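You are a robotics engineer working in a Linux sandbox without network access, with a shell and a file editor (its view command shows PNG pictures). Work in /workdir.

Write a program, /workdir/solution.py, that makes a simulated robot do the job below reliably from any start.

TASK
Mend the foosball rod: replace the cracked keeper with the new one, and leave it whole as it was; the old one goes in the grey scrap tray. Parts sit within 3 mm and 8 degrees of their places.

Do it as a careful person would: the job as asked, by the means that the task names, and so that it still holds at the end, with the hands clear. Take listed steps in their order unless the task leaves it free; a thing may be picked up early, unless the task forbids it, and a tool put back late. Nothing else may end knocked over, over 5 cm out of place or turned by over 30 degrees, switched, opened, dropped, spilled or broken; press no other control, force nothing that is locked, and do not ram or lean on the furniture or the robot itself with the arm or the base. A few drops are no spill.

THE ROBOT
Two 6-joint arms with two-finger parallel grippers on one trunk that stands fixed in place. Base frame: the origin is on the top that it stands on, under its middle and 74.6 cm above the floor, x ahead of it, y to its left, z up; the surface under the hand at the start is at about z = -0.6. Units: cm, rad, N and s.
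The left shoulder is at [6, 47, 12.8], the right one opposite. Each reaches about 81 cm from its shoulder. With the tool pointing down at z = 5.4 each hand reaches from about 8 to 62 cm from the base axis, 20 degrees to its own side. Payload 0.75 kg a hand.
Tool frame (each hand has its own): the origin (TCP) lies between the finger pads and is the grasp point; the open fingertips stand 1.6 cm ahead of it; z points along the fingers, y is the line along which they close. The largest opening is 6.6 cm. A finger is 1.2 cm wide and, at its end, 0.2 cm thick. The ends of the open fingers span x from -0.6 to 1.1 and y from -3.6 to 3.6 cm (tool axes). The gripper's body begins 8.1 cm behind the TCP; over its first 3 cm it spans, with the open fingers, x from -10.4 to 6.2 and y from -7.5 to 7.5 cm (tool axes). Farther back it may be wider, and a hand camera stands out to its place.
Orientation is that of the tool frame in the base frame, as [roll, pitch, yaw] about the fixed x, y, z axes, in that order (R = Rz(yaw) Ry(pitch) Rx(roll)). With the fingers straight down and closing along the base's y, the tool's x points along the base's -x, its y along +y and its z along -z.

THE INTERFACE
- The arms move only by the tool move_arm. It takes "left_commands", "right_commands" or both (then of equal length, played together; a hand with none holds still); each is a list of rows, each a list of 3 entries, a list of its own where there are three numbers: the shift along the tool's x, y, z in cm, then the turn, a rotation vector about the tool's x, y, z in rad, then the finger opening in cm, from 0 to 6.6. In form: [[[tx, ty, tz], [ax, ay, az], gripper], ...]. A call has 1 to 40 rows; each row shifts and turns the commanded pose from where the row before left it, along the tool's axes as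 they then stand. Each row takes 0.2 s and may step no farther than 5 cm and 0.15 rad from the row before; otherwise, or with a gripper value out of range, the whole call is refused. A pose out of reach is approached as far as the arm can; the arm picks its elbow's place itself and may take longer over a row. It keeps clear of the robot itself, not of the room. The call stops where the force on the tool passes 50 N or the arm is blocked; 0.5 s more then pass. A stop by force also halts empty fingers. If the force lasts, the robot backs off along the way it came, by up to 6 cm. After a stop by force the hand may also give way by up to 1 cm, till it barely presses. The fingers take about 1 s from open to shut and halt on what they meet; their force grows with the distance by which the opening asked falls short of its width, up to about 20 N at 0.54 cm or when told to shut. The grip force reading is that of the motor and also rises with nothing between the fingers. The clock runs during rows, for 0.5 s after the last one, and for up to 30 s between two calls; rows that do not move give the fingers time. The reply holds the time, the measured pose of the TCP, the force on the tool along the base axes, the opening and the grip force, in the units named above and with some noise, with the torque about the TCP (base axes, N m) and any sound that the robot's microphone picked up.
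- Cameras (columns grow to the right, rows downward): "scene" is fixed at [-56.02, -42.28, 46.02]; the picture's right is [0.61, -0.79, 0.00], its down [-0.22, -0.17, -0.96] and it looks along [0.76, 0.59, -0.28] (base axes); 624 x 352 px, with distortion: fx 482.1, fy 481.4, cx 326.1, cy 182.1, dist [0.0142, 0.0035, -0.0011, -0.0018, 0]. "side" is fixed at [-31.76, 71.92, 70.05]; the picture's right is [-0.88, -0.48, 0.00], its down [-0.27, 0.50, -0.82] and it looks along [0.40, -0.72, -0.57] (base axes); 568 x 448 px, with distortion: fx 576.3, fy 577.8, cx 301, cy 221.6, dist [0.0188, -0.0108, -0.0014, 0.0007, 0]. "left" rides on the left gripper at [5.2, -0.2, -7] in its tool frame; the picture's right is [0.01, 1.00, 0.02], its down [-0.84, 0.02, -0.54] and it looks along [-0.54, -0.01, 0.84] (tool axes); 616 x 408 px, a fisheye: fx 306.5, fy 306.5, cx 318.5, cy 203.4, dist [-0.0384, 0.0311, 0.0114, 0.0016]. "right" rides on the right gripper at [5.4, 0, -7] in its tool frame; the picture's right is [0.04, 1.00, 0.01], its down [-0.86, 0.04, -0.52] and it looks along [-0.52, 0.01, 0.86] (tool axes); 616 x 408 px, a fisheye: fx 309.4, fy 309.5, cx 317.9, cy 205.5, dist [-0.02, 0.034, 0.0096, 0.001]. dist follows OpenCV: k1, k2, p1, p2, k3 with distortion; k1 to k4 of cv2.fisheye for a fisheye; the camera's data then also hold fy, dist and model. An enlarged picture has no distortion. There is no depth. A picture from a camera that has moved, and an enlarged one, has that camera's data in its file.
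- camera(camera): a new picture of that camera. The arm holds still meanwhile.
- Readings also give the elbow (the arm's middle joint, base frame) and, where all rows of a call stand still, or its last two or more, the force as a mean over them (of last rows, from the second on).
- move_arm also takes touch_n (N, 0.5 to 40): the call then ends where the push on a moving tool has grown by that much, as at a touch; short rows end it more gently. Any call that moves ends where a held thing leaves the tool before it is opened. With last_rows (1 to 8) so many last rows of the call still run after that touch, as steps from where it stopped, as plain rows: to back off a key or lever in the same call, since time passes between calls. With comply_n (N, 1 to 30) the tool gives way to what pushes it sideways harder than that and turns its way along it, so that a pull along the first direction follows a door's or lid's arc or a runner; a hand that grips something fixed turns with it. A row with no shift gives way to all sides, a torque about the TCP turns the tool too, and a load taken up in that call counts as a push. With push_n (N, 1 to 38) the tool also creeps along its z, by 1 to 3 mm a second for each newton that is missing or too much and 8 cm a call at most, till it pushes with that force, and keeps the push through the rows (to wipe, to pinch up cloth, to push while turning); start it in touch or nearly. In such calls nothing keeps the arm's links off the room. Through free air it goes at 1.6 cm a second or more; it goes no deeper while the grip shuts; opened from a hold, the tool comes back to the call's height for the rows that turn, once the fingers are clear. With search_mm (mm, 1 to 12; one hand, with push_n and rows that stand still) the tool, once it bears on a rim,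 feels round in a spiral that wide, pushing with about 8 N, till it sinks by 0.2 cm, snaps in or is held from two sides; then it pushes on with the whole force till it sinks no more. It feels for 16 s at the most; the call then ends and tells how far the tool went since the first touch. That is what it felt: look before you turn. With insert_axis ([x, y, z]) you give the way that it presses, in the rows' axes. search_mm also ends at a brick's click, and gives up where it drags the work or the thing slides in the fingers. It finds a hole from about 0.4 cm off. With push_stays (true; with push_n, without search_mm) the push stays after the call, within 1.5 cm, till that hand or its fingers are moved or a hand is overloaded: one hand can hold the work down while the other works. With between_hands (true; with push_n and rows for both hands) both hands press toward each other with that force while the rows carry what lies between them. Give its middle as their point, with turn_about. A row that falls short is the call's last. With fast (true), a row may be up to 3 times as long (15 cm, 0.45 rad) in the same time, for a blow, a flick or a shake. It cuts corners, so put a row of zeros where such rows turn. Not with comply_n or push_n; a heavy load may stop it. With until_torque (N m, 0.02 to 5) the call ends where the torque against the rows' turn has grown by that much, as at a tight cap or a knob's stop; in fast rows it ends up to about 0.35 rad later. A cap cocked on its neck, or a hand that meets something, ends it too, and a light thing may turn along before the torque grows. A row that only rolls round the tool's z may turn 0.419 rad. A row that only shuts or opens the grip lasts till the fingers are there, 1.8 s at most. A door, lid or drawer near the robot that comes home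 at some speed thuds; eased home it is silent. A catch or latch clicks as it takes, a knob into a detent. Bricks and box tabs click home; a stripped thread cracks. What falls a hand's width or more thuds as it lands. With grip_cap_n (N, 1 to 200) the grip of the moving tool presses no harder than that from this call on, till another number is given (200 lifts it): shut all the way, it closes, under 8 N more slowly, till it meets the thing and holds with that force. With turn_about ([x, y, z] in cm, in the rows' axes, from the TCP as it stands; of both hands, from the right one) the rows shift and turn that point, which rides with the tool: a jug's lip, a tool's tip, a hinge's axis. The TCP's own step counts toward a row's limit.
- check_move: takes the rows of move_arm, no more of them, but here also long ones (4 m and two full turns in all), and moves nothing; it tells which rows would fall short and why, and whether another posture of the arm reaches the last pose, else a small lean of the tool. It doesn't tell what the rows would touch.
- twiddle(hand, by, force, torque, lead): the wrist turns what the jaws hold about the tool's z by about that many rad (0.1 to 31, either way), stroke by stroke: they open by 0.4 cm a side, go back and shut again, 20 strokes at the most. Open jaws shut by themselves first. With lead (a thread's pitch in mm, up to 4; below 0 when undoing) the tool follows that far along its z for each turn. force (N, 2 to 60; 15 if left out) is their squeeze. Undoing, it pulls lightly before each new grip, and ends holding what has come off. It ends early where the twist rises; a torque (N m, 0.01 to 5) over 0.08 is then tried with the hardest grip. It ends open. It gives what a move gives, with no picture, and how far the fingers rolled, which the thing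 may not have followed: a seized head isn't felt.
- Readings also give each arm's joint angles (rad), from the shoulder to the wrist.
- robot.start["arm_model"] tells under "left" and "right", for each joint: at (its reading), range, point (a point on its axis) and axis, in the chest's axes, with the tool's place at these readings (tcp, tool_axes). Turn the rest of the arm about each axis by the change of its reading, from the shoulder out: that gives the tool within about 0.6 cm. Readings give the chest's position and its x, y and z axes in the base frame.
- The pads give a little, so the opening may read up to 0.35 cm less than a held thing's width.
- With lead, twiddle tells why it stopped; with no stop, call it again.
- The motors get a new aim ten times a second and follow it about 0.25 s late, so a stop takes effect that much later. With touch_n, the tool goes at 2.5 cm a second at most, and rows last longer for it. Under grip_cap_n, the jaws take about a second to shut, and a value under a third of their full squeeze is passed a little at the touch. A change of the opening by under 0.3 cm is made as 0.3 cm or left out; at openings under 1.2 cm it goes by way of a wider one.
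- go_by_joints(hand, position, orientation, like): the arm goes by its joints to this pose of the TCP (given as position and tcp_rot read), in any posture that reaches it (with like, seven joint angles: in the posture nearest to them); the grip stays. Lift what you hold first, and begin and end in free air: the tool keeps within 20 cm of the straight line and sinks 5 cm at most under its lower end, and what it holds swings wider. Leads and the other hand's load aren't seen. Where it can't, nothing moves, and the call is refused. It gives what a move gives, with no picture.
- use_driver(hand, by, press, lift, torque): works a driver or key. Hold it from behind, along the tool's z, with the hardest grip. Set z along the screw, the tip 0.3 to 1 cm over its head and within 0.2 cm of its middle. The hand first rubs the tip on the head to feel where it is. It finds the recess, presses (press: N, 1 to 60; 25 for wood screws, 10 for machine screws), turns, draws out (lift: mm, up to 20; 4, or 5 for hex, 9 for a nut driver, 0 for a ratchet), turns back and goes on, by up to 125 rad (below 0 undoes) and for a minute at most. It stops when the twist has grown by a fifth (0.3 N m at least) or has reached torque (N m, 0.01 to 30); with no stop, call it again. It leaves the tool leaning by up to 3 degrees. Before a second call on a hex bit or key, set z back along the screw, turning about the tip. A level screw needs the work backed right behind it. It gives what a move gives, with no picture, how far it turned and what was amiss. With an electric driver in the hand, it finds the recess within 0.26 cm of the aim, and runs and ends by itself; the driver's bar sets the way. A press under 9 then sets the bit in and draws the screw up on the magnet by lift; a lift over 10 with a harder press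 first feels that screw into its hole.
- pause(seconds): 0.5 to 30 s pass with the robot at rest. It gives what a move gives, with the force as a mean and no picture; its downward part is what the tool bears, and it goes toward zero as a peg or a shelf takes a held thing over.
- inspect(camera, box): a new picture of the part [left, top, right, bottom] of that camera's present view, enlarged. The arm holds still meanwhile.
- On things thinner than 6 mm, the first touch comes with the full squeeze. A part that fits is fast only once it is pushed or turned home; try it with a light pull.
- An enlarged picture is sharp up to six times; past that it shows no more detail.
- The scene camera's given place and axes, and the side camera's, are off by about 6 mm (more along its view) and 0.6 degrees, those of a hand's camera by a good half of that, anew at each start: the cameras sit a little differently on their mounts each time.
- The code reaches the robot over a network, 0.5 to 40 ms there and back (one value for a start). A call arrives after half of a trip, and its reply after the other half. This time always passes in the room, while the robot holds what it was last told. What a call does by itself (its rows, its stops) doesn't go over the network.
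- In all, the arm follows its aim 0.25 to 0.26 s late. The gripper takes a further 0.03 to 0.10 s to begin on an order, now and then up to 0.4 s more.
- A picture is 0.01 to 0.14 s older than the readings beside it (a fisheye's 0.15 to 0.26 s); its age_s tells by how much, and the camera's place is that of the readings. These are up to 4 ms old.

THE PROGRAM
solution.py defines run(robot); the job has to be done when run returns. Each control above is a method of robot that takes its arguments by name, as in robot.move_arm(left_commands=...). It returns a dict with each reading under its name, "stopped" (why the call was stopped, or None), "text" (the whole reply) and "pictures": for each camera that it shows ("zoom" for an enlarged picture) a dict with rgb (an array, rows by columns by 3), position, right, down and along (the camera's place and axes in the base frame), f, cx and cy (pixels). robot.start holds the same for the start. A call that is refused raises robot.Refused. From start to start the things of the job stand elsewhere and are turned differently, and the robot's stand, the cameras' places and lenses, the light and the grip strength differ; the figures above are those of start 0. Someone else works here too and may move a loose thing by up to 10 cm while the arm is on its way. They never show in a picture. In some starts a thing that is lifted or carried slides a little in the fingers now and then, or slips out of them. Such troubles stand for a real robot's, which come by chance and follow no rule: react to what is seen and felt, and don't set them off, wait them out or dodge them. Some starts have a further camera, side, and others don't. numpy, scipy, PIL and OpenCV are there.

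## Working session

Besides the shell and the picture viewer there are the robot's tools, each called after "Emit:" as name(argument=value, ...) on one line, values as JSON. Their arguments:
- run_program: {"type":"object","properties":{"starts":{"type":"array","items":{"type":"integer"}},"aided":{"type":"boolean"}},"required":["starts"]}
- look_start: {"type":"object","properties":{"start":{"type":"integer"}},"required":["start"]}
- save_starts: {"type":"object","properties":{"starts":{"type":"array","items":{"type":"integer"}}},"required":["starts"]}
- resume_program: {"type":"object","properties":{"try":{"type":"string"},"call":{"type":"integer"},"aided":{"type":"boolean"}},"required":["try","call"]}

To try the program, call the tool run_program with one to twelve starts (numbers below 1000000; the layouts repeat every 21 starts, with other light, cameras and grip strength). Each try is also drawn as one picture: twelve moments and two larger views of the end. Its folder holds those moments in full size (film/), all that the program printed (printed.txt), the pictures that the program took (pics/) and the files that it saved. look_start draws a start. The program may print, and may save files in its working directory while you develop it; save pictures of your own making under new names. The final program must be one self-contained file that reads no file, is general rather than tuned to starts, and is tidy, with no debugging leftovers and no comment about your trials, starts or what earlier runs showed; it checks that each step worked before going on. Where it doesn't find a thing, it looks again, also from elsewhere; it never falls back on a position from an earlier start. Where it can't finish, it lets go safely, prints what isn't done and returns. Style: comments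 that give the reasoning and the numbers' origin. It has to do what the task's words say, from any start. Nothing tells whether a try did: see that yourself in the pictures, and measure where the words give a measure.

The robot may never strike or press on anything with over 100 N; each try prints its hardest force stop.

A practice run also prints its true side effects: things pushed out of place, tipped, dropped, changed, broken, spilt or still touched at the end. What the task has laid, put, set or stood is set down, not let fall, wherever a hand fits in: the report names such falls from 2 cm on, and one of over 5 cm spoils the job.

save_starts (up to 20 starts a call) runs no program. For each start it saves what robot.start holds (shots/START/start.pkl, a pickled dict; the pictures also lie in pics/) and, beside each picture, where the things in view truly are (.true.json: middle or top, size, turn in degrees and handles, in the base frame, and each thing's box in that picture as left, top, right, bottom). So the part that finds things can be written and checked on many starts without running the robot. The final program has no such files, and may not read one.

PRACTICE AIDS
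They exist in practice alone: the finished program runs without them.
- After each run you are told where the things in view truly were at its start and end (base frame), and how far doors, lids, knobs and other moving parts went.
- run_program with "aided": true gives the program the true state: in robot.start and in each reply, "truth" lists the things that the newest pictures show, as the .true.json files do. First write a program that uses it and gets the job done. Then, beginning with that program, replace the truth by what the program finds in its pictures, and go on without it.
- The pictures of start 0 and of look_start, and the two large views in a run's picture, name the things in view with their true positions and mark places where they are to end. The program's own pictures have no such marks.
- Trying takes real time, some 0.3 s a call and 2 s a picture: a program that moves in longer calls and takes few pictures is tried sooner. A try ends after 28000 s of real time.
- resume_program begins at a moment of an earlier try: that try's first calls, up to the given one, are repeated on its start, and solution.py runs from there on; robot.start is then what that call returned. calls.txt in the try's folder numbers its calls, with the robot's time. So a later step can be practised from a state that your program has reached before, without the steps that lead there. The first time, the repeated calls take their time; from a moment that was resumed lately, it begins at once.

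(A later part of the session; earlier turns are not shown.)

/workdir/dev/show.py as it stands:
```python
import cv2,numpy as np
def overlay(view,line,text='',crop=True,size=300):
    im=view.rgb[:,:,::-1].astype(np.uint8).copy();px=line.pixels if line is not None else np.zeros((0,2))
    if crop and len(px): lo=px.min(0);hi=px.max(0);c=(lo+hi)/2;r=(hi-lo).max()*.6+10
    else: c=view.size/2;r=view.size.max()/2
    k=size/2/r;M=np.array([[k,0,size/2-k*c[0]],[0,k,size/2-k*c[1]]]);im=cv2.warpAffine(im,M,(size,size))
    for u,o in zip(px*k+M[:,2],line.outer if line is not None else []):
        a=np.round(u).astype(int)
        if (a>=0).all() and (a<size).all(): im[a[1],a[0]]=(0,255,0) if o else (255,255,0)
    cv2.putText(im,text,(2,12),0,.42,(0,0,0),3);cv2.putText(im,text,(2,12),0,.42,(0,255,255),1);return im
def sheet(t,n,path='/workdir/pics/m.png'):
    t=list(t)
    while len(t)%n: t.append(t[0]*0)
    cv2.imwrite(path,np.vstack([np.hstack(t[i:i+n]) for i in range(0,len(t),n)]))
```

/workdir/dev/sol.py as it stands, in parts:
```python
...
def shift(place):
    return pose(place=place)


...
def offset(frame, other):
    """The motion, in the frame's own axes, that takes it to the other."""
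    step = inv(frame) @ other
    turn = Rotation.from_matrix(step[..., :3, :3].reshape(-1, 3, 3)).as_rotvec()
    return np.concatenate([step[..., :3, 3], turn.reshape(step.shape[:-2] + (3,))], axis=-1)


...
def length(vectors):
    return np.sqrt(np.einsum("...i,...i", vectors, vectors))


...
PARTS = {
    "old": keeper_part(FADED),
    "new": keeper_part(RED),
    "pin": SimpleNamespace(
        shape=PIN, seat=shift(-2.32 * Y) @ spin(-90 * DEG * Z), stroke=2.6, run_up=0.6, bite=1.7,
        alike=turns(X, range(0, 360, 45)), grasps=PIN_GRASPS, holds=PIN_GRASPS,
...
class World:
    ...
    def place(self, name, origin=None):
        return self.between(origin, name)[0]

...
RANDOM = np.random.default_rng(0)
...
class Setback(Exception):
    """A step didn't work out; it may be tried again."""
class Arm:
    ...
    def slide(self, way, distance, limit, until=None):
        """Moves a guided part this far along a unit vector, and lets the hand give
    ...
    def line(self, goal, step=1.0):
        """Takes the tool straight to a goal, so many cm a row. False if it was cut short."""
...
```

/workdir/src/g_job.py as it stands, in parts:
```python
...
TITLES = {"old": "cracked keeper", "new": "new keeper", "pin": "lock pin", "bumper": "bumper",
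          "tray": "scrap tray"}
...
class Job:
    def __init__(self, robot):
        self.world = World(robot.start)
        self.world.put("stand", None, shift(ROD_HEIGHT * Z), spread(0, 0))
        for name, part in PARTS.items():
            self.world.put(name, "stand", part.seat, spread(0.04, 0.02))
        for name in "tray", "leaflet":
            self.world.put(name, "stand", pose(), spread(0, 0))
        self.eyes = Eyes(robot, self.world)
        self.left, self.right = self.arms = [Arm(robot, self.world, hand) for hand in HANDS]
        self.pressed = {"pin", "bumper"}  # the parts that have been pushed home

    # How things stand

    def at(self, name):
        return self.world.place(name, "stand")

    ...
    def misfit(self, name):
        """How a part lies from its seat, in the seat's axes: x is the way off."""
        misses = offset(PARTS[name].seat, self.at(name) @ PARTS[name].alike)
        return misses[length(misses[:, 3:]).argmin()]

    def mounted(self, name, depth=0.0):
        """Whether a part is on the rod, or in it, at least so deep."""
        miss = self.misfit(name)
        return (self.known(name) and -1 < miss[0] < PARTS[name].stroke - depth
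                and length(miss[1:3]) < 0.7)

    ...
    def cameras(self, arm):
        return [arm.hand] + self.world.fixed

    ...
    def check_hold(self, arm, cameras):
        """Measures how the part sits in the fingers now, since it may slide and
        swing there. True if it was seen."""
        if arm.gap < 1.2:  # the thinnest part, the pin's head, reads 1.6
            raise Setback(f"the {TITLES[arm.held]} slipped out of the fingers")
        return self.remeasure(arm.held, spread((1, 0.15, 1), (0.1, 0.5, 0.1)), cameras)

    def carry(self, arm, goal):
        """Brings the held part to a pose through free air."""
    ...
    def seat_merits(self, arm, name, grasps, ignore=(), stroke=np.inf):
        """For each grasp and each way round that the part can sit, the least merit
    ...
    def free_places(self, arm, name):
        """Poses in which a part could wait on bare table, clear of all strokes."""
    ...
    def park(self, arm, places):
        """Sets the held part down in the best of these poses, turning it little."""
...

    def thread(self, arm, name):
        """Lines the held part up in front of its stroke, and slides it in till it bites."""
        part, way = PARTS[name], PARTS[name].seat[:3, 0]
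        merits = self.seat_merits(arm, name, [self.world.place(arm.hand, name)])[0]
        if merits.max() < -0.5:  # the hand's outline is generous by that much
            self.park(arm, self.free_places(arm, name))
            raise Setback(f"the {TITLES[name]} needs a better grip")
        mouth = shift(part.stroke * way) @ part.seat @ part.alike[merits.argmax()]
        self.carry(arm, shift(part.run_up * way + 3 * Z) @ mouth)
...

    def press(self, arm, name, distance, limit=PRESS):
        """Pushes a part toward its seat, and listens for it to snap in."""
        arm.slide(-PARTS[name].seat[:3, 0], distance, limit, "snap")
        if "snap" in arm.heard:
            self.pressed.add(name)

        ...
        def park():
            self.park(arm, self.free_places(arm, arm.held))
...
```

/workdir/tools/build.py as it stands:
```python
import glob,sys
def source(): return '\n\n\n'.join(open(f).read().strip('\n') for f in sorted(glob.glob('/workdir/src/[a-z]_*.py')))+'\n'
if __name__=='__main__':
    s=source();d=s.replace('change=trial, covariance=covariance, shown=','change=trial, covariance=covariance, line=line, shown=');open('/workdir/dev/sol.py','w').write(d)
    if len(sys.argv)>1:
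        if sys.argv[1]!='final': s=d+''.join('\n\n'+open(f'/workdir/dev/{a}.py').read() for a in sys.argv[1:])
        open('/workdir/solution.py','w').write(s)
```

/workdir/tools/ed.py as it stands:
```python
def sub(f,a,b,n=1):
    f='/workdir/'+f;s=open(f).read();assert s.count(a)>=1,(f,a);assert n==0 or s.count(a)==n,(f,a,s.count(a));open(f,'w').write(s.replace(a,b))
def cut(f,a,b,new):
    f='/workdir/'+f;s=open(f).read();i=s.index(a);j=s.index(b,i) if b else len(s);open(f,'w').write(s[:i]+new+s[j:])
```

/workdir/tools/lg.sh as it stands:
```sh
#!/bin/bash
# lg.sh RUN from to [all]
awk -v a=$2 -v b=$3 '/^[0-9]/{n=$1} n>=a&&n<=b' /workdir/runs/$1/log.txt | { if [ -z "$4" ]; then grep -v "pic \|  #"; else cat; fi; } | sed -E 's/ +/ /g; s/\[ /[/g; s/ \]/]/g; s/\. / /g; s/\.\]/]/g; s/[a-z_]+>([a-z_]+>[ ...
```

```bash
cd /workdir && W=175 tools/lg.sh 033_start12 296 352 | cut -c1-175; sed -n 1,60p dev/hook.py | grep -n "misfit\|check_hold" | cut -c1-260
```

```text
296 t335 l thread>slide 5 p [-0.14 -4.96 0.08] F [9 2 0] g 1.67 22.0
297 t337 l thread>slide 5 p [-0.14 -5.23 -0.1] F [9 3 -0] g 1.67 21.3
298 t338 l thread>slide 5 p [-0.14 -5.23 -0.1] F [9 3 -0] g 1.67 22.1
299 t339 l thread>slide 9 p [-0.14 -5.23 -0.1] F [8 2 -0] g 1.67 22.1 left hand out of reach, approached as far as the arm can: row 1 (row 1: the arm would meet the robot's bo
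300 t341 l thread>slide>relax 7 p [-0 -5.25 -0.03] F [4 1 -2] g 1.67 21.8
 => check_hold pin [2.75 0.17 -0.56 0.21 -0.75 -0.57] hand [-0.13 0.01 0.56] x [0.99 -0.01 -0.14]
304 t343 l put_on>thread 6 p [0.05 -5.78 0.92] F [7 2 -3] g 1.67 22.3
 => check_hold pin [3.23 0.23 0.4 0.98 0.14 -0.16] hand [-0.13 0.01 0.56] x [0.99 -0.01 -0.14]
306 t344 l put_on>thread 6 p [-0.09 -5.78 0.85] F [5 2 1] g 1.67 21.8 left hand out of reach, approached as far as the arm can: row 2 (row 2: the arm would meet the robot's bo
 => check_hold pin [3.25 0.1 0.35 0.55 0.28 -0.16] hand [-0.13 0.01 0.56] x [0.99 -0.01 -0.14]
308 t345 l put_on>thread 6 p [-0.09 -5.79 0.85] F [4 1 1] g 1.67 22.1 left hand out of reach, approached as far as the arm can: row 1 (row 1: the arm would meet the robot's bo
 => check_hold pin [3.26 0.1 0.35 0.58 0.34 -0.23] hand [-0.13 0.01 0.56] x [0.99 -0.01 -0.14]
310 t346 l put_on>thread 6 p [-0.09 -5.79 0.85] F [5 1 1] g 1.67 22.1 left hand out of reach, approached as far as the arm can: row 1 (row 1: the arm would meet the robot's bo
 => check_hold pin [3.24 0.1 0.34 0.59 0.36 -0.24] hand [-0.14 0.01 0.57] x [0.99 -0.01 -0.14]
314 t347 l put_on>thread 6 p [-0.09 -5.79 0.85] F [5 2 -0] g 1.67 22.4 left hand out of reach, approached as far as the arm can: row 1 (row 1: the arm would meet the robot's b
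 => check_hold pin [3.24 0.1 0.34 0.57 0.33 -0.26] hand [-0.14 0.01 0.57] x [0.99 -0.01 -0.14]
318 t348 l put_on>thread 6 p [-0.09 -5.78 0.85] F [4 2 0] g 1.67 21.9 left hand out of reach, approached as far as the arm can: row 1 (row 1: the arm would meet the robot's bo
 => check_hold pin [3.24 0.1 0.34 0.6 0.31 -0.27] hand [-0.14 0.01 0.57] x [0.99 -0.01 -0.14]
322 t349 l put_on>thread 6 p [-0.09 -5.78 0.85] F [5 2 0] g 1.67 22.6 left hand out of reach, approached as far as the arm can: row 1 (row 1: the arm would meet the robot's bo
 => check_hold pin [3.25 0.1 0.34 0.61 0.3 -0.29] hand [-0.13 0.01 0.57] x [0.99 -0.01 -0.14]
324 t350 l put_on>thread 7 p [-0.09 -5.79 0.85] F [4 2 1] g 1.67 21.8 left hand out of reach, approached as far as the arm can: row 1 (row 1: the arm would meet the robot's bo
 => check_hold pin [3.25 0.1 0.34 0.63 0.29 -0.3] hand [-0.13 0.01 0.57] x [0.99 -0.01 -0.14]
326 t351 l thread>press>slide 5 p [-0.12 -5.56 0.87] F [-5 -2 -1] g 1.67 21.6
327 t353 l thread>press>slide 5 p [-0.07 -5.06 1.05] F [-8 -3 -2] g 1.67 21.7
328 t354 l thread>press>slide 5 p [-0.03 -4.96 1.22] F [-8 -6 -1] g 1.67 21.7
329 t357 l thread>press>slide 9 p [-0.03 -4.87 1.36] F [-7 -9 -1] g 1.67 22.5
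330 t359 l thread>press>slide 9 p [0.12 -4.63 1.58] F [-6 -12 1] g 1.67 21.8
331 t361 l thread>press>slide 5 p [0.18 -4.55 1.69] F [-11 -16 0] g 1.67 22.1
332 t363 l thread>press>slide 9 p [0.24 -4.49 1.78] F [-8 -19 3] g 1.67 21.8
333 t365 l thread>press>slide 9 p [0.33 -4.4 1.9] F [-10 -21 2] g 1.67 21.6
334 t367 l thread>press>slide>relax 7 p [0.35 -4.36 2.04] F [-6 -2 -3] g 1.67 21.7
 => check_hold pin [1.84 0.54 1.51 1.41 1.23 0.71] hand [-0.12 0.01 0.55] x [0.99 -0.01 -0.11]
336 t369 l thread>slide 5 p [0.5 -4.48 2.19] F [10 3 -0] g 1.67 22.0
337 t371 l thread>slide 9 p [0.66 -5.24 2.29] F [9 2 -1] g 1.67 21.9
338 t373 l thread>slide 5 p [0.71 -5.69 2.28] F [4 2 -4] g 1.67 22.0
339 t375 l thread>slide>relax 7 p [0.73 -5.76 2.26] F [8 1 -0] g 1.67 22.4
 => check_hold pin [3.25 0.92 1.78 1.52 1.08 0.56] hand [-0.12 0.01 0.54] x [0.99 -0.01 -0.11]
343 t376 l put_on>thread 7 p [0.11 -5.66 1.3] F [3 -0 2] g 1.67 22.2 left hand out of reach, approached as far as the arm can: row 3 (row 3: the arm would meet the robot's bod
 => check_hold pin [3.15 0.24 0.79 0.87 0.69 0.29] hand [-0.13 0.01 0.55] x [0.99 -0.01 -0.11]
345 t377 l put_on>thread 6 p [0.11 -5.66 1.3] F [3 0 2] g 1.67 22.4 left hand out of reach, approached as far as the arm can: row 1 (row 1: the arm would meet the robot's body
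 => check_hold pin [3.15 0.23 0.78 0.88 0.79 0.31] hand [-0.13 0.01 0.55] x [0.99 -0.01 -0.1]
347 t378 l put_on>thread 6 p [0.11 -5.66 1.3] F [4 -0 4] g 1.67 22.5 left hand out of reach, approached as far as the arm can: row 1 (row 1: the arm would meet the robot's bod
 => check_hold pin [3.15 0.22 0.78 0.87 0.84 0.35] hand [-0.13 0.01 0.55] x [0.99 -0.01 -0.1]
349 t379 l put_on>thread 6 p [0.1 -5.66 1.3] F [3 -1 4] g 1.67 21.5 left hand out of reach, approached as far as the arm can: row 1 (row 1: the arm would meet the robot's body
 => check_hold pin [3.12 0.24 0.75 0.92 0.68 0.25] hand [-0.15 0 0.59] x [0.99 -0.01 -0.11]
41:for _n in ('check_hold','let_go','stayed','find'):
48:                LOG('   =>',_n,n,(s.misfit(n) if n in PARTS else offset(pose(),s.at(n)))/np.repeat([1,DEG],3),*(('hand',w.place(n,p)[:3,3],'x',w.place(n,p)[:3,0]) if p in HANDS else ()))
```

```bash
cd /workdir && f(){ W=250 tools/lg.sh $1 $2 $3 | sed -E 's/ hand \[.*//; s/ g 1\.[0-9]+ [0-9.]+//; s/left hand out of reach, approached as far as the arm can: (row [0-9]+).*/GUARD \1/; s/thread>//; s/put_on>//; s/ => check_hold pin/ =>/' | awk '/^ =>/{printf "%s",$0;next}{printf "\n%s",$0}'; }; f 033_start12 266 296; echo; echo ......; f 033_start12 411 600 | awk 'NR<75'
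```

```text
 => [3.16 -0.06 1.32 -0.27 0.33 0.47]
267 t310 l thread 7 p [-0.24 -5.69 1.8] F [2 0 4] GUARD row 1 => [3.17 -0.06 1.31 -0.29 0.34 0.59]
269 t311 l thread 7 p [-0.24 -5.69 1.8] F [1 0 4] GUARD row 1 => [3.17 -0.06 1.31 -0.35 0.65 0.78]
271 t312 l thread 7 p [-0.24 -5.69 1.8] F [2 0 3] GUARD row 1 => [3.17 -0.07 1.31 -0.39 0.44 0.71]
275 t313 l thread 7 p [-0.24 -5.69 1.8] F [1 1 4] GUARD row 1 => [3.15 -0.07 1.29 -0.33 0.32 0.73]
279 t314 l thread 7 p [-0.24 -5.69 1.8] F [1 1 4] GUARD row 1 => [3.15 -0.07 1.29 -0.3 0.31 0.73]
283 t315 l thread 7 p [-0.24 -5.68 1.8] F [1 1 3] GUARD row 1 => [3.15 -0.07 1.3 -0.33 0.76 0.91]
285 t318 l thread 7 p [-0.16 -4.76 0.45] F [1 -0 4] => [2.23 0.03 -0.09 -0.04 -0.3 -0.1]
287 t319 l press>slide 5 p [-0.19 -4.49 0.25] F [-8 -2 -1]
288 t321 l press>slide 5 p [-0.21 -4.45 0.19] F [-8 -4 1]
289 t323 l press>slide 9 p [-0.17 -4.44 0.21] F [-3 -8 3]
290 t325 l press>slide 9 p [-0.15 -4.42 0.2] F [-6 -13 2]
291 t328 l press>slide 9 p [-0.15 -4.42 0.2] F [-7 -17 2]
292 t330 l press>slide 9 p [-0.2 -4.4 0.19] F [-6 -22 -2]
293 t332 l press>slide>relax 7 p [-0.16 -4.43 0.2] F [-0 -2 0] => [1.91 0.01 -0.29 -0.09 -0.63 -0.26]
295 t334 l slide 5 p [-0.14 -4.62 0.19] F [8 3 -0]
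296 t335 l slide 5 p [-0.14 -4.96 0.08] F [9 2 0]
......

411 t446 l recover>relax 7 p [0.45 -5.66 1.27] F [-2 -0 -3] => [3.28 0.77 0.82 0.42 1.1 1.37]
413 t449 l carry>travel 12 p [0.04 -5.47 3.67] F [-8 -2 -1] => [3 0.12 3.21 0.34 -0.27 -0.09]
417 t451 l thread 9 p [-0.15 -5.53 1.67] F [1 1 4] GUARD row 4 => [3.09 -0 1.17 -0.11 0.47 0.22]
419 t452 l thread 7 p [-0.15 -5.53 1.67] F [0 1 4] GUARD row 1 => [3.08 0.01 1.16 -0.13 0.56 0.33]
421 t452 l thread 7 p [-0.15 -5.53 1.67] F [1 1 4] GUARD row 1 => [3.08 0.01 1.16 -0.14 0.57 0.39]
423 t453 l thread 7 p [-0.14 -5.53 1.66] F [1 0 4] GUARD row 1 => [3.11 -0.02 1.2 -0.13 -0 0.09]
427 t454 l thread 7 p [-0.16 -5.53 1.67] F [2 0 4] GUARD row 1 => [3.1 -0.03 1.18 -0.14 -0.06 0.08]
431 t456 l thread 7 p [-0.17 -5.52 1.65] F [-0 1 4] GUARD row 1 => [3.1 -0.03 1.17 -0.14 0.03 0.14]
435 t457 l thread 7 p [-0.17 -5.52 1.65] F [2 2 3] GUARD row 1 => [3.08 -0.03 1.16 -0.15 0.55 0.4]
437 t457 l thread 7 p [-0.17 -5.52 1.65] F [1 1 4] GUARD row 1 => [3.08 -0.02 1.15 -0.12 0.53 0.35]
439 t459 l press>slide 5 p [-0.18 -5.21 1.5] F [-6 -2 0]
440 t461 l press>slide 5 p [-0.16 -4.83 1.42] F [-6 -2 1]
441 t462 l press>slide 5 p [-0.06 -4.84 1.36] F [-11 -7 1]
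442 t464 l press>slide 9 p [-0.01 -4.79 1.41] F [-5 -8 2]
443 t467 l press>slide 9 p [0.14 -4.46 1.7] F [-8 -12 1]
444 t468 l press>slide 5 p [0.21 -4.41 1.75] F [-12 -15 0]
445 t471 l press>slide 9 p [0.24 -4.35 1.83] F [-8 -18 3]
446 t473 l press>slide 9 p [0.3 -4.28 1.87] F [-9 -22 2]
447 t475 l press>slide>relax 7 p [0.42 -4.29 1.91] F [2 -0 2] => [1.87 0.57 1.46 0.62 1.2 1.67]
449 t476 l slide 5 p [0.47 -4.58 1.89] F [9 3 0]
450 t478 l slide 5 p [0.52 -4.81 1.88] F [9 3 1]
451 t480 l slide 5 p [0.59 -5.08 1.86] F [8 3 0]
452 t481 l slide 5 p [0.69 -5.35 1.87] F [8 3 1]
453 t483 l slide 5 p [0.75 -5.72 1.87] F [7 2 0]
454 t484 l slide>relax 7 p [0.84 -5.7 1.84] F [7 2 1] => [3.31 0.97 1.4 1.06 1.38 1.63]
458 t486 l thread 7 p [0.12 -5.66 0.96] F [4 1 1] GUARD row 3 => [3.27 0.3 0.48 0.39 0.66 0.18]
460 t487 l thread 6 p [0.14 -5.65 0.93] F [4 1 3] GUARD row 2 => [3.24 0.31 0.45 0.53 0.75 0.15]
462 t488 l thread 6 p [0.15 -5.65 0.93] F [4 0 3] GUARD row 2 => [3.24 0.32 0.43 0.56 0.79 0.12]
464 t489 l thread 6 p [0.14 -5.65 0.93] F [5 1 3] GUARD row 1 => [3.28 0.29 0.47 0.55 0.52 -0.16]
468 t490 l thread 6 p [0.13 -5.66 0.93] F [4 1 4] GUARD row 1 => [3.28 0.29 0.47 0.56 0.69 -0.11]
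472 t491 l thread 6 p [0.13 -5.67 0.93] F [4 -0 3] GUARD row 1 => [3.28 0.29 0.47 0.59 0.68 -0.13]
476 t492 l thread 6 p [0.13 -5.67 0.94] F [4 0 3] GUARD row 1 => [3.27 0.3 0.45 0.62 0.79 -0.09]
478 t493 l thread 7 p [0.13 -5.67 0.94] F [5 1 3] GUARD row 1 => [3.26 0.31 0.44 0.66 0.83 -0.11]
480 t495 l press>slide 5 p [0.15 -5.35 1.08] F [-8 -3 -2]
481 t496 l press>slide 5 p [0.1 -4.84 1.16] F [-8 -3 -1]
482 t498 l press>slide 5 p [0.16 -4.77 1.27] F [-7 -5 -1]
483 t500 l press>slide 9 p [0.24 -4.55 1.54] F [-7 -9 0]
484 t502 l press>slide 5 p [0.34 -4.41 1.75] F [-10 -11 -1]
485 t504 l press>slide 9 p [0.38 -4.33 1.84] F [-11 -16 1]
486 t506 l press>slide 9 p [0.49 -4.27 1.92] F [-9 -19 3]
487 t509 l press>slide 9 p [0.51 -4.23 1.94] F [-9 -22 3]
488 t510 l press>slide>relax 7 p [0.59 -4.27 2] F [1 -1 0] => [1.89 0.78 1.53 1.92 0.67 0.9]
490 t512 l slide 5 p [0.5 -4.39 2.03] F [11 3 -0]
491 t514 l slide 9 p [0.48 -5.18 1.94] F [10 3 -0]
492 t516 l slide 5 p [0.44 -5.48 1.89] F [9 3 -1]
493 t518 l slide>relax 7 p [0.46 -5.47 1.89] F [6 1 -1] => [3.13 0.61 1.45 1.88 0.61 0.95]
497 t519 l thread 7 p [0.23 -5.29 1.38] F [1 -1 3] GUARD row 3 => [2.93 0.39 0.94 1.38 0.43 0.78]
499 t520 l thread 6 p [0.21 -5.29 1.35] F [1 -1 3] GUARD row 1 => [2.93 0.37 0.9 1.37 0.42 0.7]
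501 t521 l thread 6 p [0.21 -5.29 1.35] F [2 -0 3] GUARD row 1 => [2.92 0.37 0.89 1.41 0.5 0.63]
503 t523 l thread 6 p [0.21 -5.29 1.35] F [1 0 3] => [2.96 0.36 0.91 1.41 0.05 0.27]
507 t525 l thread 6 p [-0.24 -5.3 0.11] F [-8 -3 -1] => [2.98 -0.1 -0.35 -0.92 0.36 -0.23]
511 t527 l thread 6 p [-0.07 -5.25 0.25] F [2 0 -3] => [2.91 0.08 -0.24 -0.23 -0.24 -0.02]
515 t529 l thread 6 p [0.1 -4.96 0.56] F [-1 -1 -5] => [2.62 0.29 0.11 0.23 0.37 0.2]
517 t531 l thread 6 p [0.08 -4.69 0.69] F [-6 -3 -0] => [2.35 0.22 0.24 0.23 0.35 0.07]
519 t533 l press>slide 5 p [0.01 -4.44 0.69] F [-7 -3 -1]
520 t534 l press>slide 5 p [-0.02 -4.21 0.72] F [-7 -4 -1]
521 t536 l press>slide 5 p [-0.07 -4.09 0.65] F [-10 -6 -2]
522 t537 l press>slide 5 p [-0.07 -4.09 0.65] F [-7 -7 -2]
523 t540 l press>slide 9 p [-0.2 -3.6 0.56] F [-6 -8 -2]
524 t541 l press>slide 5 p [-0.19 -3.41 0.54] F [-4 -8 -2]
525 t543 l press>slide 5 p [-0.19 -3.17 0.53] F [-4 -9 -2]
526 t544 l press>slide 5 p [-0.17 -2.97 0.53] F [-9 -10 -1]
527 t546 l press>slide>relax 7 p [-0.17 -2.98 0.54] F [-3 -3 -1] => [0.62 0 0.09 0.09 -0.6 -0.03]
529 t548 l press>slide 5 p [-0.15 -2.97 0.55] F [-10 -6 -0]
530 t550 l press>slide 9 p [-0.15 -2.93 0.57] F [-7 -9 -0]
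531 t552 l press>slide 9 p [-0.15 -2.84 0.58] F [-7 -14 -0]
532 t555 l press>slide 9 p [-0.16 -2.79 0.59] F [-9 -19 -3]
533 t557 l press>slide 9 p [-0.13 -2.74 0.6] F [-7 -23 -2]
534 t559 l press>slide 9 p [-0.13 -2.72 0.59] F [-6 -25 -2]
535 t562 l press>slide 9 p [-0.13 -2.69 0.6] F [-9 -29 -2]
536 t564 l press>slide 9 p [-0.14 -2.54 0.56] F [-12 -33 -1]
537 t566 l press>slide 5 p [-0.15 -2.36 0.56] F [-12 -33 -1] heard: snap
538 t567 l press>slide>relax 7 p [-0.13 -2.38 0.58] F [-5 -3 -4] => [0.02 0.07 0.1 0.24 -1.44 0.81]
```

```bash
cd /workdir && python3 - <<'E'
import sys;sys.path.insert(0,'tools')
from ed import sub,cut
cut('src/g_job.py','    def thread(self, arm, name):','    def press(self, arm, name','''    def line_up(self, arm, name, aim):
        """Brings the held part into the mouth of its guide. False if it is seen to miss."""
        part, way = PARTS[name], PARTS[name].seat[:3, 0]
        # Steps all in one direction, each corrected by a look: no joint has to
        # turn round through its slack just before the mouth.
        for gap in np.arange(part.run_up, -0.4, -0.3):
            for _ in range(3 if gap > 0.2 else 1):
                goal = shift(min(gap, self.run_ups[name]) * way) @ aim
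                if not arm.line(goal @ self.world.place(arm.hand, name)):
                    # The robot halts short of its own post, so the run-up has to be shorter.
                    reached = self.misfit(name)[0] - part.stroke
                    self.run_ups[name] = max(min(reached, self.run_ups[name]) - 0.25, 0)
                    arm.line(shift((self.run_ups[name] - reached) * way) @ arm.tool)
                self.check_hold(arm, self.cameras(arm) if 0.2 < gap < 0.4 else [arm.hand])
                miss = length(offset(aim, self.at(name))[1:3])
                if miss < 0.15 + gap / 6:
                    break
        return miss < 0.4  # the tapers' 2 mm, and as much again for the error of seeing

    def thread(self, arm, name):
        """Lines the held part up in front of its stroke, and slides it in till it bites."""
        part, way = PARTS[name], PARTS[name].seat[:3, 0]
        merits = self.seat_merits(arm, name, [self.world.place(arm.hand, name)])[0]
        if merits.max() < -0.5:  # the hand's outline is generous by that much
            self.park(arm, self.free_places(arm, name))
            raise Setback(f"the {TITLES[name]} needs a better grip")
        mouth = shift(part.stroke * way) @ part.seat @ part.alike[merits.argmax()]
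        self.carry(arm, shift(part.run_up * way + 3 * Z) @ mouth)
        self.run_ups[name] = part.run_up
        for attempt in range(4):
            # The tapers catch 2 mm of error. After two misses the aim is varied by 1.5.
            aim = shift(np.cross(way, RANDOM.normal(0, 0.15 * (attempt > 1), 3))) @ mouth
            # Till it is seen to have entered, the push stays too light to shift it in the fingers.
            for limit in (20, 34) if self.line_up(arm, name, aim) else ():
                self.press(arm, name, self.misfit(name)[0] - part.stroke + part.bite + 0.2, limit)
                self.check_hold(arm, [arm.hand])
                if self.mounted(name, part.bite):
                    return
                if not self.mounted(name, 0.7):
                    break
            arm.slide(way, part.stroke + min(self.run_ups[name], 0.5) - self.misfit(name)[0], 22)
            self.check_hold(arm, self.cameras(arm))
        raise Setback(f"the {TITLES[name]} doesn't go in")

''')
sub('src/g_job.py','self.run_ups[name]','self.run_up',0)
sub('src/g_job.py','''  # the parts that have been pushed home
''','''  # the parts that have been pushed home
        self.run_up = 0.0  # as much as there is room for, of the part that is being lined up
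''')
E
python3 tools/build.py hook; grep -n "self.run_up" src/g_job.py | cut -c1-130
```

```text
33:        self.run_up = 0.0  # as much as there is room for, of the part that is being lined up
426:                goal = shift(min(gap, self.run_up) * way) @ aim
430:                    self.run_up = max(min(reached, self.run_up) - 0.25, 0)
431:                    arm.line(shift((self.run_up - reached) * way) @ arm.tool)
447:        self.run_up = part.run_up
459:            arm.slide(way, part.stroke + min(self.run_up, 0.5) - self.misfit(name)[0], 22)
```

Emit:
run_program(starts=[12,33,54,222,306], aided=true)

```text
start 12: the program ran to its end; ended at 440 s after 375 calls; force stops 0; side effects: none; picture: runs/034_start12/film.png
truly, at the start (base frame, cm): new keeper middle [11.9, -20.7, 5.7], turned -77.0 degrees; yellow lock pin middle [8.4, -2.2, 9.2], turned -104.0 degrees; black end bumper middle [6.2, -14.6, 9.2], turned 76.0 degrees; cracked keeper middle [9.4, -2.4, 7.1], turned -104.0 degrees; grey scrap tray top [0.2, 17.8, -0.4], turned -97.0 degrees; leaflet middle [36.4, -11.6, 12.5], turned -111.0 degrees; figure holder middle [-0.3, -12.1, 0.9], turned 64.0 degrees; grey scrap tray middle [0.2, 17.8, 1.1], turned -97.0 degrees
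truly, at the end (base frame, cm): new keeper middle [9.4, -2.4, 7.1], turned -104.0 degrees; yellow lock pin middle [8.4, -2.2, 9.2], turned -105.0 degrees; black end bumper middle [6.2, -14.6, 9.2], turned 166.0 degrees; cracked keeper middle [-0.4, 16.1, 1.4], turned -106.0 degrees; grey scrap tray top [0.2, 17.8, -0.4], turned -97.0 degrees; leaflet middle [36.4, -11.6, 12.5], turned -111.0 degrees; figure holder middle [-0.3, -12.1, 0.9], turned 64.0 degrees; grey scrap tray middle [0.2, 17.8, 1.1], turned -97.0 degrees
The rod is mended.

start 33: the program ran to its end; ended at 508 s after 406 calls; force stops 0; side effects: none; picture: runs/034_start33/film.png
truly, at the start (base frame, cm): new keeper middle [11.9, -20.7, 5.7], turned -77.0 degrees; yellow lock pin middle [8.4, -2.2, 9.2], turned -104.0 degrees; black end bumper middle [6.2, -14.6, 9.2], turned 76.0 degrees; cracked keeper middle [9.4, -2.4, 7.1], turned -104.0 degrees; grey scrap tray top [0.2, 17.8, -0.4], turned -97.0 degrees; leaflet middle [36.4, -11.6, 12.5], turned -111.0 degrees; figure holder middle [-0.3, -12.1, 0.9], turned 64.0 degrees; grey scrap tray middle [0.2, 17.8, 1.1], turned -97.0 degrees
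truly, at the end (base frame, cm): new keeper middle [9.3, -2.4, 7.1], turned -104.0 degrees; yellow lock pin middle [8.5, -2.2, 9.2], turned -105.0 degrees; black end bumper middle [6.2, -14.6, 9.2], turned -14.0 degrees; cracked keeper middle [-0.6, 16.7, 1.4], turned -100.0 degrees; grey scrap tray top [0.2, 17.8, -0.4], turned -97.0 degrees; leaflet middle [36.4, -11.6, 12.5], turned -111.0 degrees; figure holder middle [-0.3, -12.1, 0.9], turned 64.0 degrees; grey scrap tray middle [0.2, 17.8, 1.1], turned -97.0 degrees
Setback: the lock pin isn't home.
The rod is mended.

start 54: the program ran to its end; ended at 561 s after 442 calls; force stops 0; side effects: none; picture: runs/034_start54/film.png
truly, at the start (base frame, cm): new keeper middle [11.9, -20.7, 5.7], turned -77.0 degrees; yellow lock pin middle [8.4, -2.2, 9.2], turned -104.0 degrees; black end bumper middle [6.2, -14.6, 9.2], turned 76.0 degrees; cracked keeper middle [9.4, -2.4, 7.1], turned -104.0 degrees; grey scrap tray top [0.2, 17.8, -0.4], turned -97.0 degrees; leaflet middle [36.4, -11.6, 12.5], turned -111.0 degrees; grey scrap tray middle [0.2, 17.8, 1.1], turned -97.0 degrees; figure holder middle [-0.3, -12.1, 0.9], turned 64.0 degrees
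truly, at the end (base frame, cm): new keeper middle [9.4, -2.4, 7.1], turned -103.0 degrees; yellow lock pin middle [8.5, -2.2, 9.2], turned -104.0 degrees; black end bumper middle [6.2, -14.6, 9.2], turned -14.0 degrees; cracked keeper middle [3.4, 17.9, 1.4], turned 84.0 degrees; grey scrap tray top [0.3, 17.6, -0.4], turned -97.0 degrees; leaflet middle [36.4, -11.6, 12.5], turned -111.0 degrees; figure holder middle [-0.3, -12.1, 0.9], turned 64.0 degrees; grey scrap tray middle [0.3, 17.6, 1.1], turned -97.0 degrees
Setback: the cracked keeper needs a better grip.
Setback: the lock pin isn't home.
The rod is mended.

start 222: the program ran to its end; ended at 499 s after 431 calls; force stops 0; side effects: none; picture: runs/034_start222/film.png
truly, at the start (base frame, cm): new keeper middle [11.9, -20.7, 5.7], turned -77.0 degrees; yellow lock pin middle [8.4, -2.2, 9.2], turned -104.0 degrees; black end bumper middle [6.2, -14.6, 9.2], turned 76.0 degrees; cracked keeper middle [9.4, -2.4, 7.1], turned -104.0 degrees; grey scrap tray top [0.2, 17.8, -0.4], turned -97.0 degrees; leaflet middle [36.4, -11.6, 12.5], turned -111.0 degrees; grey scrap tray middle [0.2, 17.8, 1.1], turned -97.0 degrees; figure holder middle [-0.3, -12.1, 0.9], turned 64.0 degrees
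truly, at the end (base frame, cm): new keeper middle [9.3, -2.4, 7.1], turned -104.0 degrees; yellow lock pin middle [8.5, -2.2, 9.2], turned -104.0 degrees; black end bumper middle [6.2, -14.6, 9.2], turned 166.0 degrees; cracked keeper middle [-0.2, 17.0, 1.4], turned 85.0 degrees; grey scrap tray top [0.2, 17.8, -0.4], turned -97.0 degrees; leaflet middle [36.4, -11.6, 12.5], turned -111.0 degrees; figure holder middle [-0.3, -12.1, 0.9], turned 64.0 degrees; grey scrap tray middle [0.2, 17.8, 1.1], turned -97.0 degrees
Setback: the hand met something.
Setback: the cracked keeper doesn't get down to its place.
The rod is mended.

start 306: the program ran to its end; ended at 532 s after 434 calls; force stops 0; side effects: none; picture: runs/034_start306/film.png
truly, at the start (base frame, cm): new keeper middle [11.9, -20.7, 5.7], turned -77.0 degrees; yellow lock pin middle [8.4, -2.2, 9.2], turned -104.0 degrees; black end bumper middle [6.2, -14.6, 9.2], turned 76.0 degrees; cracked keeper middle [9.4, -2.4, 7.1], turned -104.0 degrees; grey scrap tray top [0.2, 17.8, -0.4], turned -97.0 degrees; leaflet middle [36.4, -11.6, 12.5], turned -111.0 degrees; grey scrap tray middle [0.2, 17.8, 1.1], turned -97.0 degrees; figure holder middle [-0.3, -12.1, 0.9], turned 64.0 degrees
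truly, at the end (base frame, cm): new keeper middle [9.3, -2.4, 7.1], turned -104.0 degrees; yellow lock pin middle [8.4, -2.2, 9.2], turned -105.0 degrees; black end bumper middle [6.2, -14.6, 9.2], turned -14.0 degrees; cracked keeper middle [-0.7, 16.7, 1.4], turned 71.0 degrees; grey scrap tray top [0.2, 17.8, -0.4], turned -97.0 degrees; leaflet middle [36.4, -11.6, 12.5], turned -111.0 degrees; figure holder middle [-0.3, -12.1, 0.9], turned 64.0 degrees; grey scrap tray middle [0.2, 17.8, 1.1], turned -97.0 degrees
The rod is mended.
```

```bash
cd /workdir && cat > tools/lf.sh <<'E'
#!/bin/bash
W=250 /workdir/tools/lg.sh $1 $2 $3 | sed -E 's/ hand \[.*//; s/ g 1\.[0-9]+ [0-9.]+//; s/(left|right) hand out of reach, approached as far as the arm can: (row [0-9]+).*/GUARD \2/; s/thread>//; s/put_on>//; s/ => check_hold pin/ =>/' | awk '/^ =>/{printf "%s",$0;next}{printf "\n%s",$0}'; echo
E
chmod +x tools/lf.sh; for s in 12 33 54 222 306; do L=runs/034_start$s/log.txt; echo $s guard $(grep -c "out of reach" $L) lineup $(grep -c " l .*line_up" $L) $(grep '!!' $L | cut -c1-30|tr '\n' ' '); done; n=$(grep -m1 '!!' runs/034_start33/log.txt | cut -d' ' -f2); m=$(grep -m1 " l .*line_up" runs/034_start33/log.txt | cut -d' ' -f1); tools/lf.sh 034_start33 $m $((n+22));  n=$(grep -m1 '!!' runs/034_start222/log.txt | cut -d' ' -f2); tools/lf.sh 034_start222 $((n-12)) $((n+25))
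```

```text
12 guard 3 lineup 8 !! 375 The rod is mended.
33 guard 3 lineup 6 !! 310 Setback: the lock pin i !! 406 The rod is mended.
54 guard 7 lineup 6 !! 191 Setback: the cracked ke !! 301 Setback: the lock pin i !! 442 The rod is mended.
222 guard 2 lineup 7 !! 104 Setback: the hand met s !! 210 Setback: the cracked ke !! 431 The rod is mended.
306 guard 3 lineup 13 !! 434 The rod is mended.

273 t335 l line_up 8 p [-0.14 -6 1.43] F [0 1 4] GUARD row 4
274 t337 l line_up 6 p [-0.06 -5.75 1.37] F [-3 -1 1] => [2.78 0.12 0.89 -0.34 0.19 -0.07]
276 t339 l line_up 6 p [-0.23 -5.74 0.6] F [1 1 4] => [2.77 -0.02 0.08 -0.03 0.44 0.29]
278 t341 l line_up 6 p [-0.19 -5.82 0.46] F [0 -0 3] => [2.87 -0 -0.04 -0.15 0.24 0.11]
282 t343 l line_up 6 p [-0.27 -5.6 0.33] F [2 -0 4] => [2.65 -0.04 -0.16 0.11 -0.37 -0.29]
284 t345 l line_up 6 p [-0.23 -5.16 0.48] F [-9 -2 -1] => [2.21 -0.02 -0.01 0.21 -0.08 -0.12]
286 t346 l press>slide 5 p [-0.19 -4.99 0.51] F [-8 -2 -1]
287 t348 l press>slide 5 p [-0.13 -4.74 0.59] F [-9 -3 -2]
288 t350 l press>slide 5 p [-0.09 -4.7 0.59] F [-10 -5 -1]
289 t352 l press>slide 9 p [-0.12 -4.58 0.58] F [-8 -8 -4]
290 t354 l press>slide 9 p [-0.22 -3.64 0.63] F [-3 -7 -6]
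291 t356 l press>slide>relax 7 p [-0.2 -3.65 0.63] F [1 -0 -3] => [0.67 -0.02 0.16 0.05 -1.1 0.16]
293 t358 l press>slide 5 p [-0.22 -3.64 0.62] F [-6 -3 -1]
294 t360 l press>slide 9 p [-0.24 -3.63 0.63] F [-2 -6 -2]
295 t363 l press>slide 9 p [-0.28 -3.56 0.7] F [-2 -9 -6]
296 t365 l press>slide 9 p [-0.29 -3.43 0.7] F [2 -14 -1]
297 t366 l press>slide 5 p [-0.3 -3.38 0.7] F [-2 -16 -1]
298 t369 l press>slide 9 p [-0.3 -3.37 0.71] F [-4 -21 -6]
299 t371 l press>slide 9 p [-0.3 -3.35 0.71] F [0 -22 -3]
300 t373 l press>slide 9 p [-0.3 -3.34 0.71] F [3 -25 -4]
301 t376 l press>slide 9 p [-0.31 -3.33 0.71] F [-4 -30 -8]
302 t378 l press>slide 9 p [-0.33 -3.3 0.7] F [-7 -32 -7]
303 t380 l press>slide 9 p [-0.31 -3.32 0.7] F [3 2 -4] stopped in row 5 (left hand): the arm was blocked; the commanded pose is now the measured one
304 t381 l press>slide>relax 7 p [-0.32 -3.32 0.68] F [-3 -2 1] => [0.37 -0.1 0.2 -0.42 -1.59 -0.65]
306 t383 l let_go>grip 5 p [-0.32 -3.32 0.69] F [-3 -1 -0] g 3.47 0.0
307 t387 l let_go 14 p [-3.11 -4.22 5.77] F [1 1 -5] g 3.47 0.1 => let_go pin [0.41 -0.06 0.14 -0.67 -2.49 -1.59]
!! 310 Setback: the lock pin isn't home.
311 t389 l recover>relax 7 p [-3.11 -4.19 5.77] F [1 1 -3] g 3.47 0.0
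312 t392 l recover 11 p [-5.05 -5.19 11.26] F [1 1 -5] g 3.47 0.1
313 t397 l retire>travel 23 p [-36.56 3.89 14.87] F [4 6 3] g 3.47 0.0
314 t403 l press_with_tips>travel 23 p [-19.93 7.41 11.68] F [-0 1 4] g 3.47 0.1
315 t408 l press_with_tips>travel 22 p [-3.25 -5.67 3.73] F [1 1 4] g 3.47 0.0
317 t410 l press_with_tips>grip 5 p [-3.27 -5.72 3.76] F [1 -1 3] g 0.0 15.7
318 t412 l press_with_tips>settle 9 p [-0.76 -4.6 1] F [-7 -2 2] g 0.0 15.9
319 t414 l press_with_tips>settle 6 p [-0.74 -4.5 1.08] F [9 2 -2] g 0.0 15.7
320 t416 l press_with_tips>settle 6 p [-0.92 -4.66 1.07] F [9 2 -2] g 0.0 15.3
321 t417 l press_with_tips>press>slide 5 p [-0.99 -4.38 1.01] F [-1 -1 0] g 0.0 15.6
322 t419 l press_with_tips>press>slide 5 p [-0.99 -4.26 1.04] F [-1 -2 1] g 0.0 15.5
323 t421 l press_with_tips>press>slide 9 p [-1.01 -4.23 1.02] F [-2 -8 0] g 0.0 16.1
324 t423 l press_with_tips>press>slide 9 p [-1 -4.21 1.02] F [-1 -12 1] g 0.0 15.2
325 t426 l press_with_tips>press>slide 9 p [-1.1 -3.97 0.93] F [-2 -15 -1] g 0.0 15.6
326 t427 l press_with_tips>press>slide 5 p [-1.1 -3.96 0.91] F [0 -16 1] g 0.0 15.3
327 t430 l press_with_tips>press>slide 9 p [-1.1 -3.78 0.96] F [-3 -19 -1] g 0.0 16.0 heard: snap
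328 t431 l press_with_tips>press>slide>relax 7 p [-1.08 -3.82 0.97] F [2 -1 -1] g 0.0 15.6
329 t434 l press_with_tips 11 p [-4.29 -5.18 4.84] F [9 2 -2] g 0.0 15.8
330 t436 l press_with_tips>grip 5 p [-4.37 -5.32 4.72] F [9 1 -1] g 4.0 0.1
 => stayed bumper [10.94 1.76 -8.42 0.55 -0.53 -0.25]
93 t90 l take_mounted>take>grip 5 p [-37.11 4.19 14.68] F [3 6 4] g 3.4 0.1
94 t96 l take_mounted>take>travel 27 p [-3.05 -4.09 6.55] F [-8 -1 -1] g 3.4 0.1 => stayed new [17.12 7.02 -1.35 -0.09 -0.2 27.29]
100 t99 l take_mounted>take>settle 9 p [-1.42 -3.77 3.87] F [1 -0 4] g 3.4 0.0
102 t101 l take_mounted>take>settle 9 p [-0.46 -2.97 0.31] F [-5 -2 2] g 3.4 0.0
103 t102 l take_mounted>take>settle 6 p [-0.33 -2.93 0.28] F [-5 -2 1] g 3.4 0.0 GUARD row 2
104 t104 l take_mounted>take>settle 8 p [-1.11 -3.26 1.06] F [10 3 -2] g 3.4 0.1
!! 104 Setback: the hand met something.
105 t106 l recover>relax 7 p [-1.16 -3.27 1.01] F [8 2 -0] g 3.4 0.1
106 t109 l recover 12 p [-3.43 -4.29 6.49] F [1 1 -5] g 3.4 0.0
107 t115 l retire>travel 26 p [-36.28 4 14.77] F [4 6 3] g 3.4 0.1 => stayed new [17.12 7.03 -1.35 -0.07 -0.2 27.23] => stayed bumper [10.95 1.76 -8.41 0.92 -0.47 -0.18]
114 t120 l take_mounted>take>grip 5 p [-36.29 4 14.77] F [4 6 3] g 3.4 0.0
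115 t127 l take_mounted>take>travel 33 p [-3.08 -3.61 6.46] F [-8 -1 -1] g 3.4 0.1 => stayed new [17.12 7.04 -1.33 -0.12 -0.23 27.26]
120 t130 l take_mounted>take>settle 6 p [-2.73 -3.8 6.82] F [2 0 -4] g 3.4 0.1
122 t132 l take_mounted>take>settle 9 p [-1.66 -3.11 4.09] F [1 -1 4] g 3.4 0.0
124 t134 l take_mounted>take>settle 9 p [-0.11 -2.57 0.63] F [-6 -2 0] g 3.4 0.1
126 t136 l take_mounted>take>grip 5 p [-0.13 -2.52 0.57] F [-8 -2 0] => [-0.01 0.1 0.01 0.6 0.19 1.55]
128 t138 l take_off>slide 5 p [-0.12 -2.52 0.58] F [5 3 -4]
129 t140 l take_off>slide 9 p [-0.15 -2.53 0.58] F [10 9 1]
```

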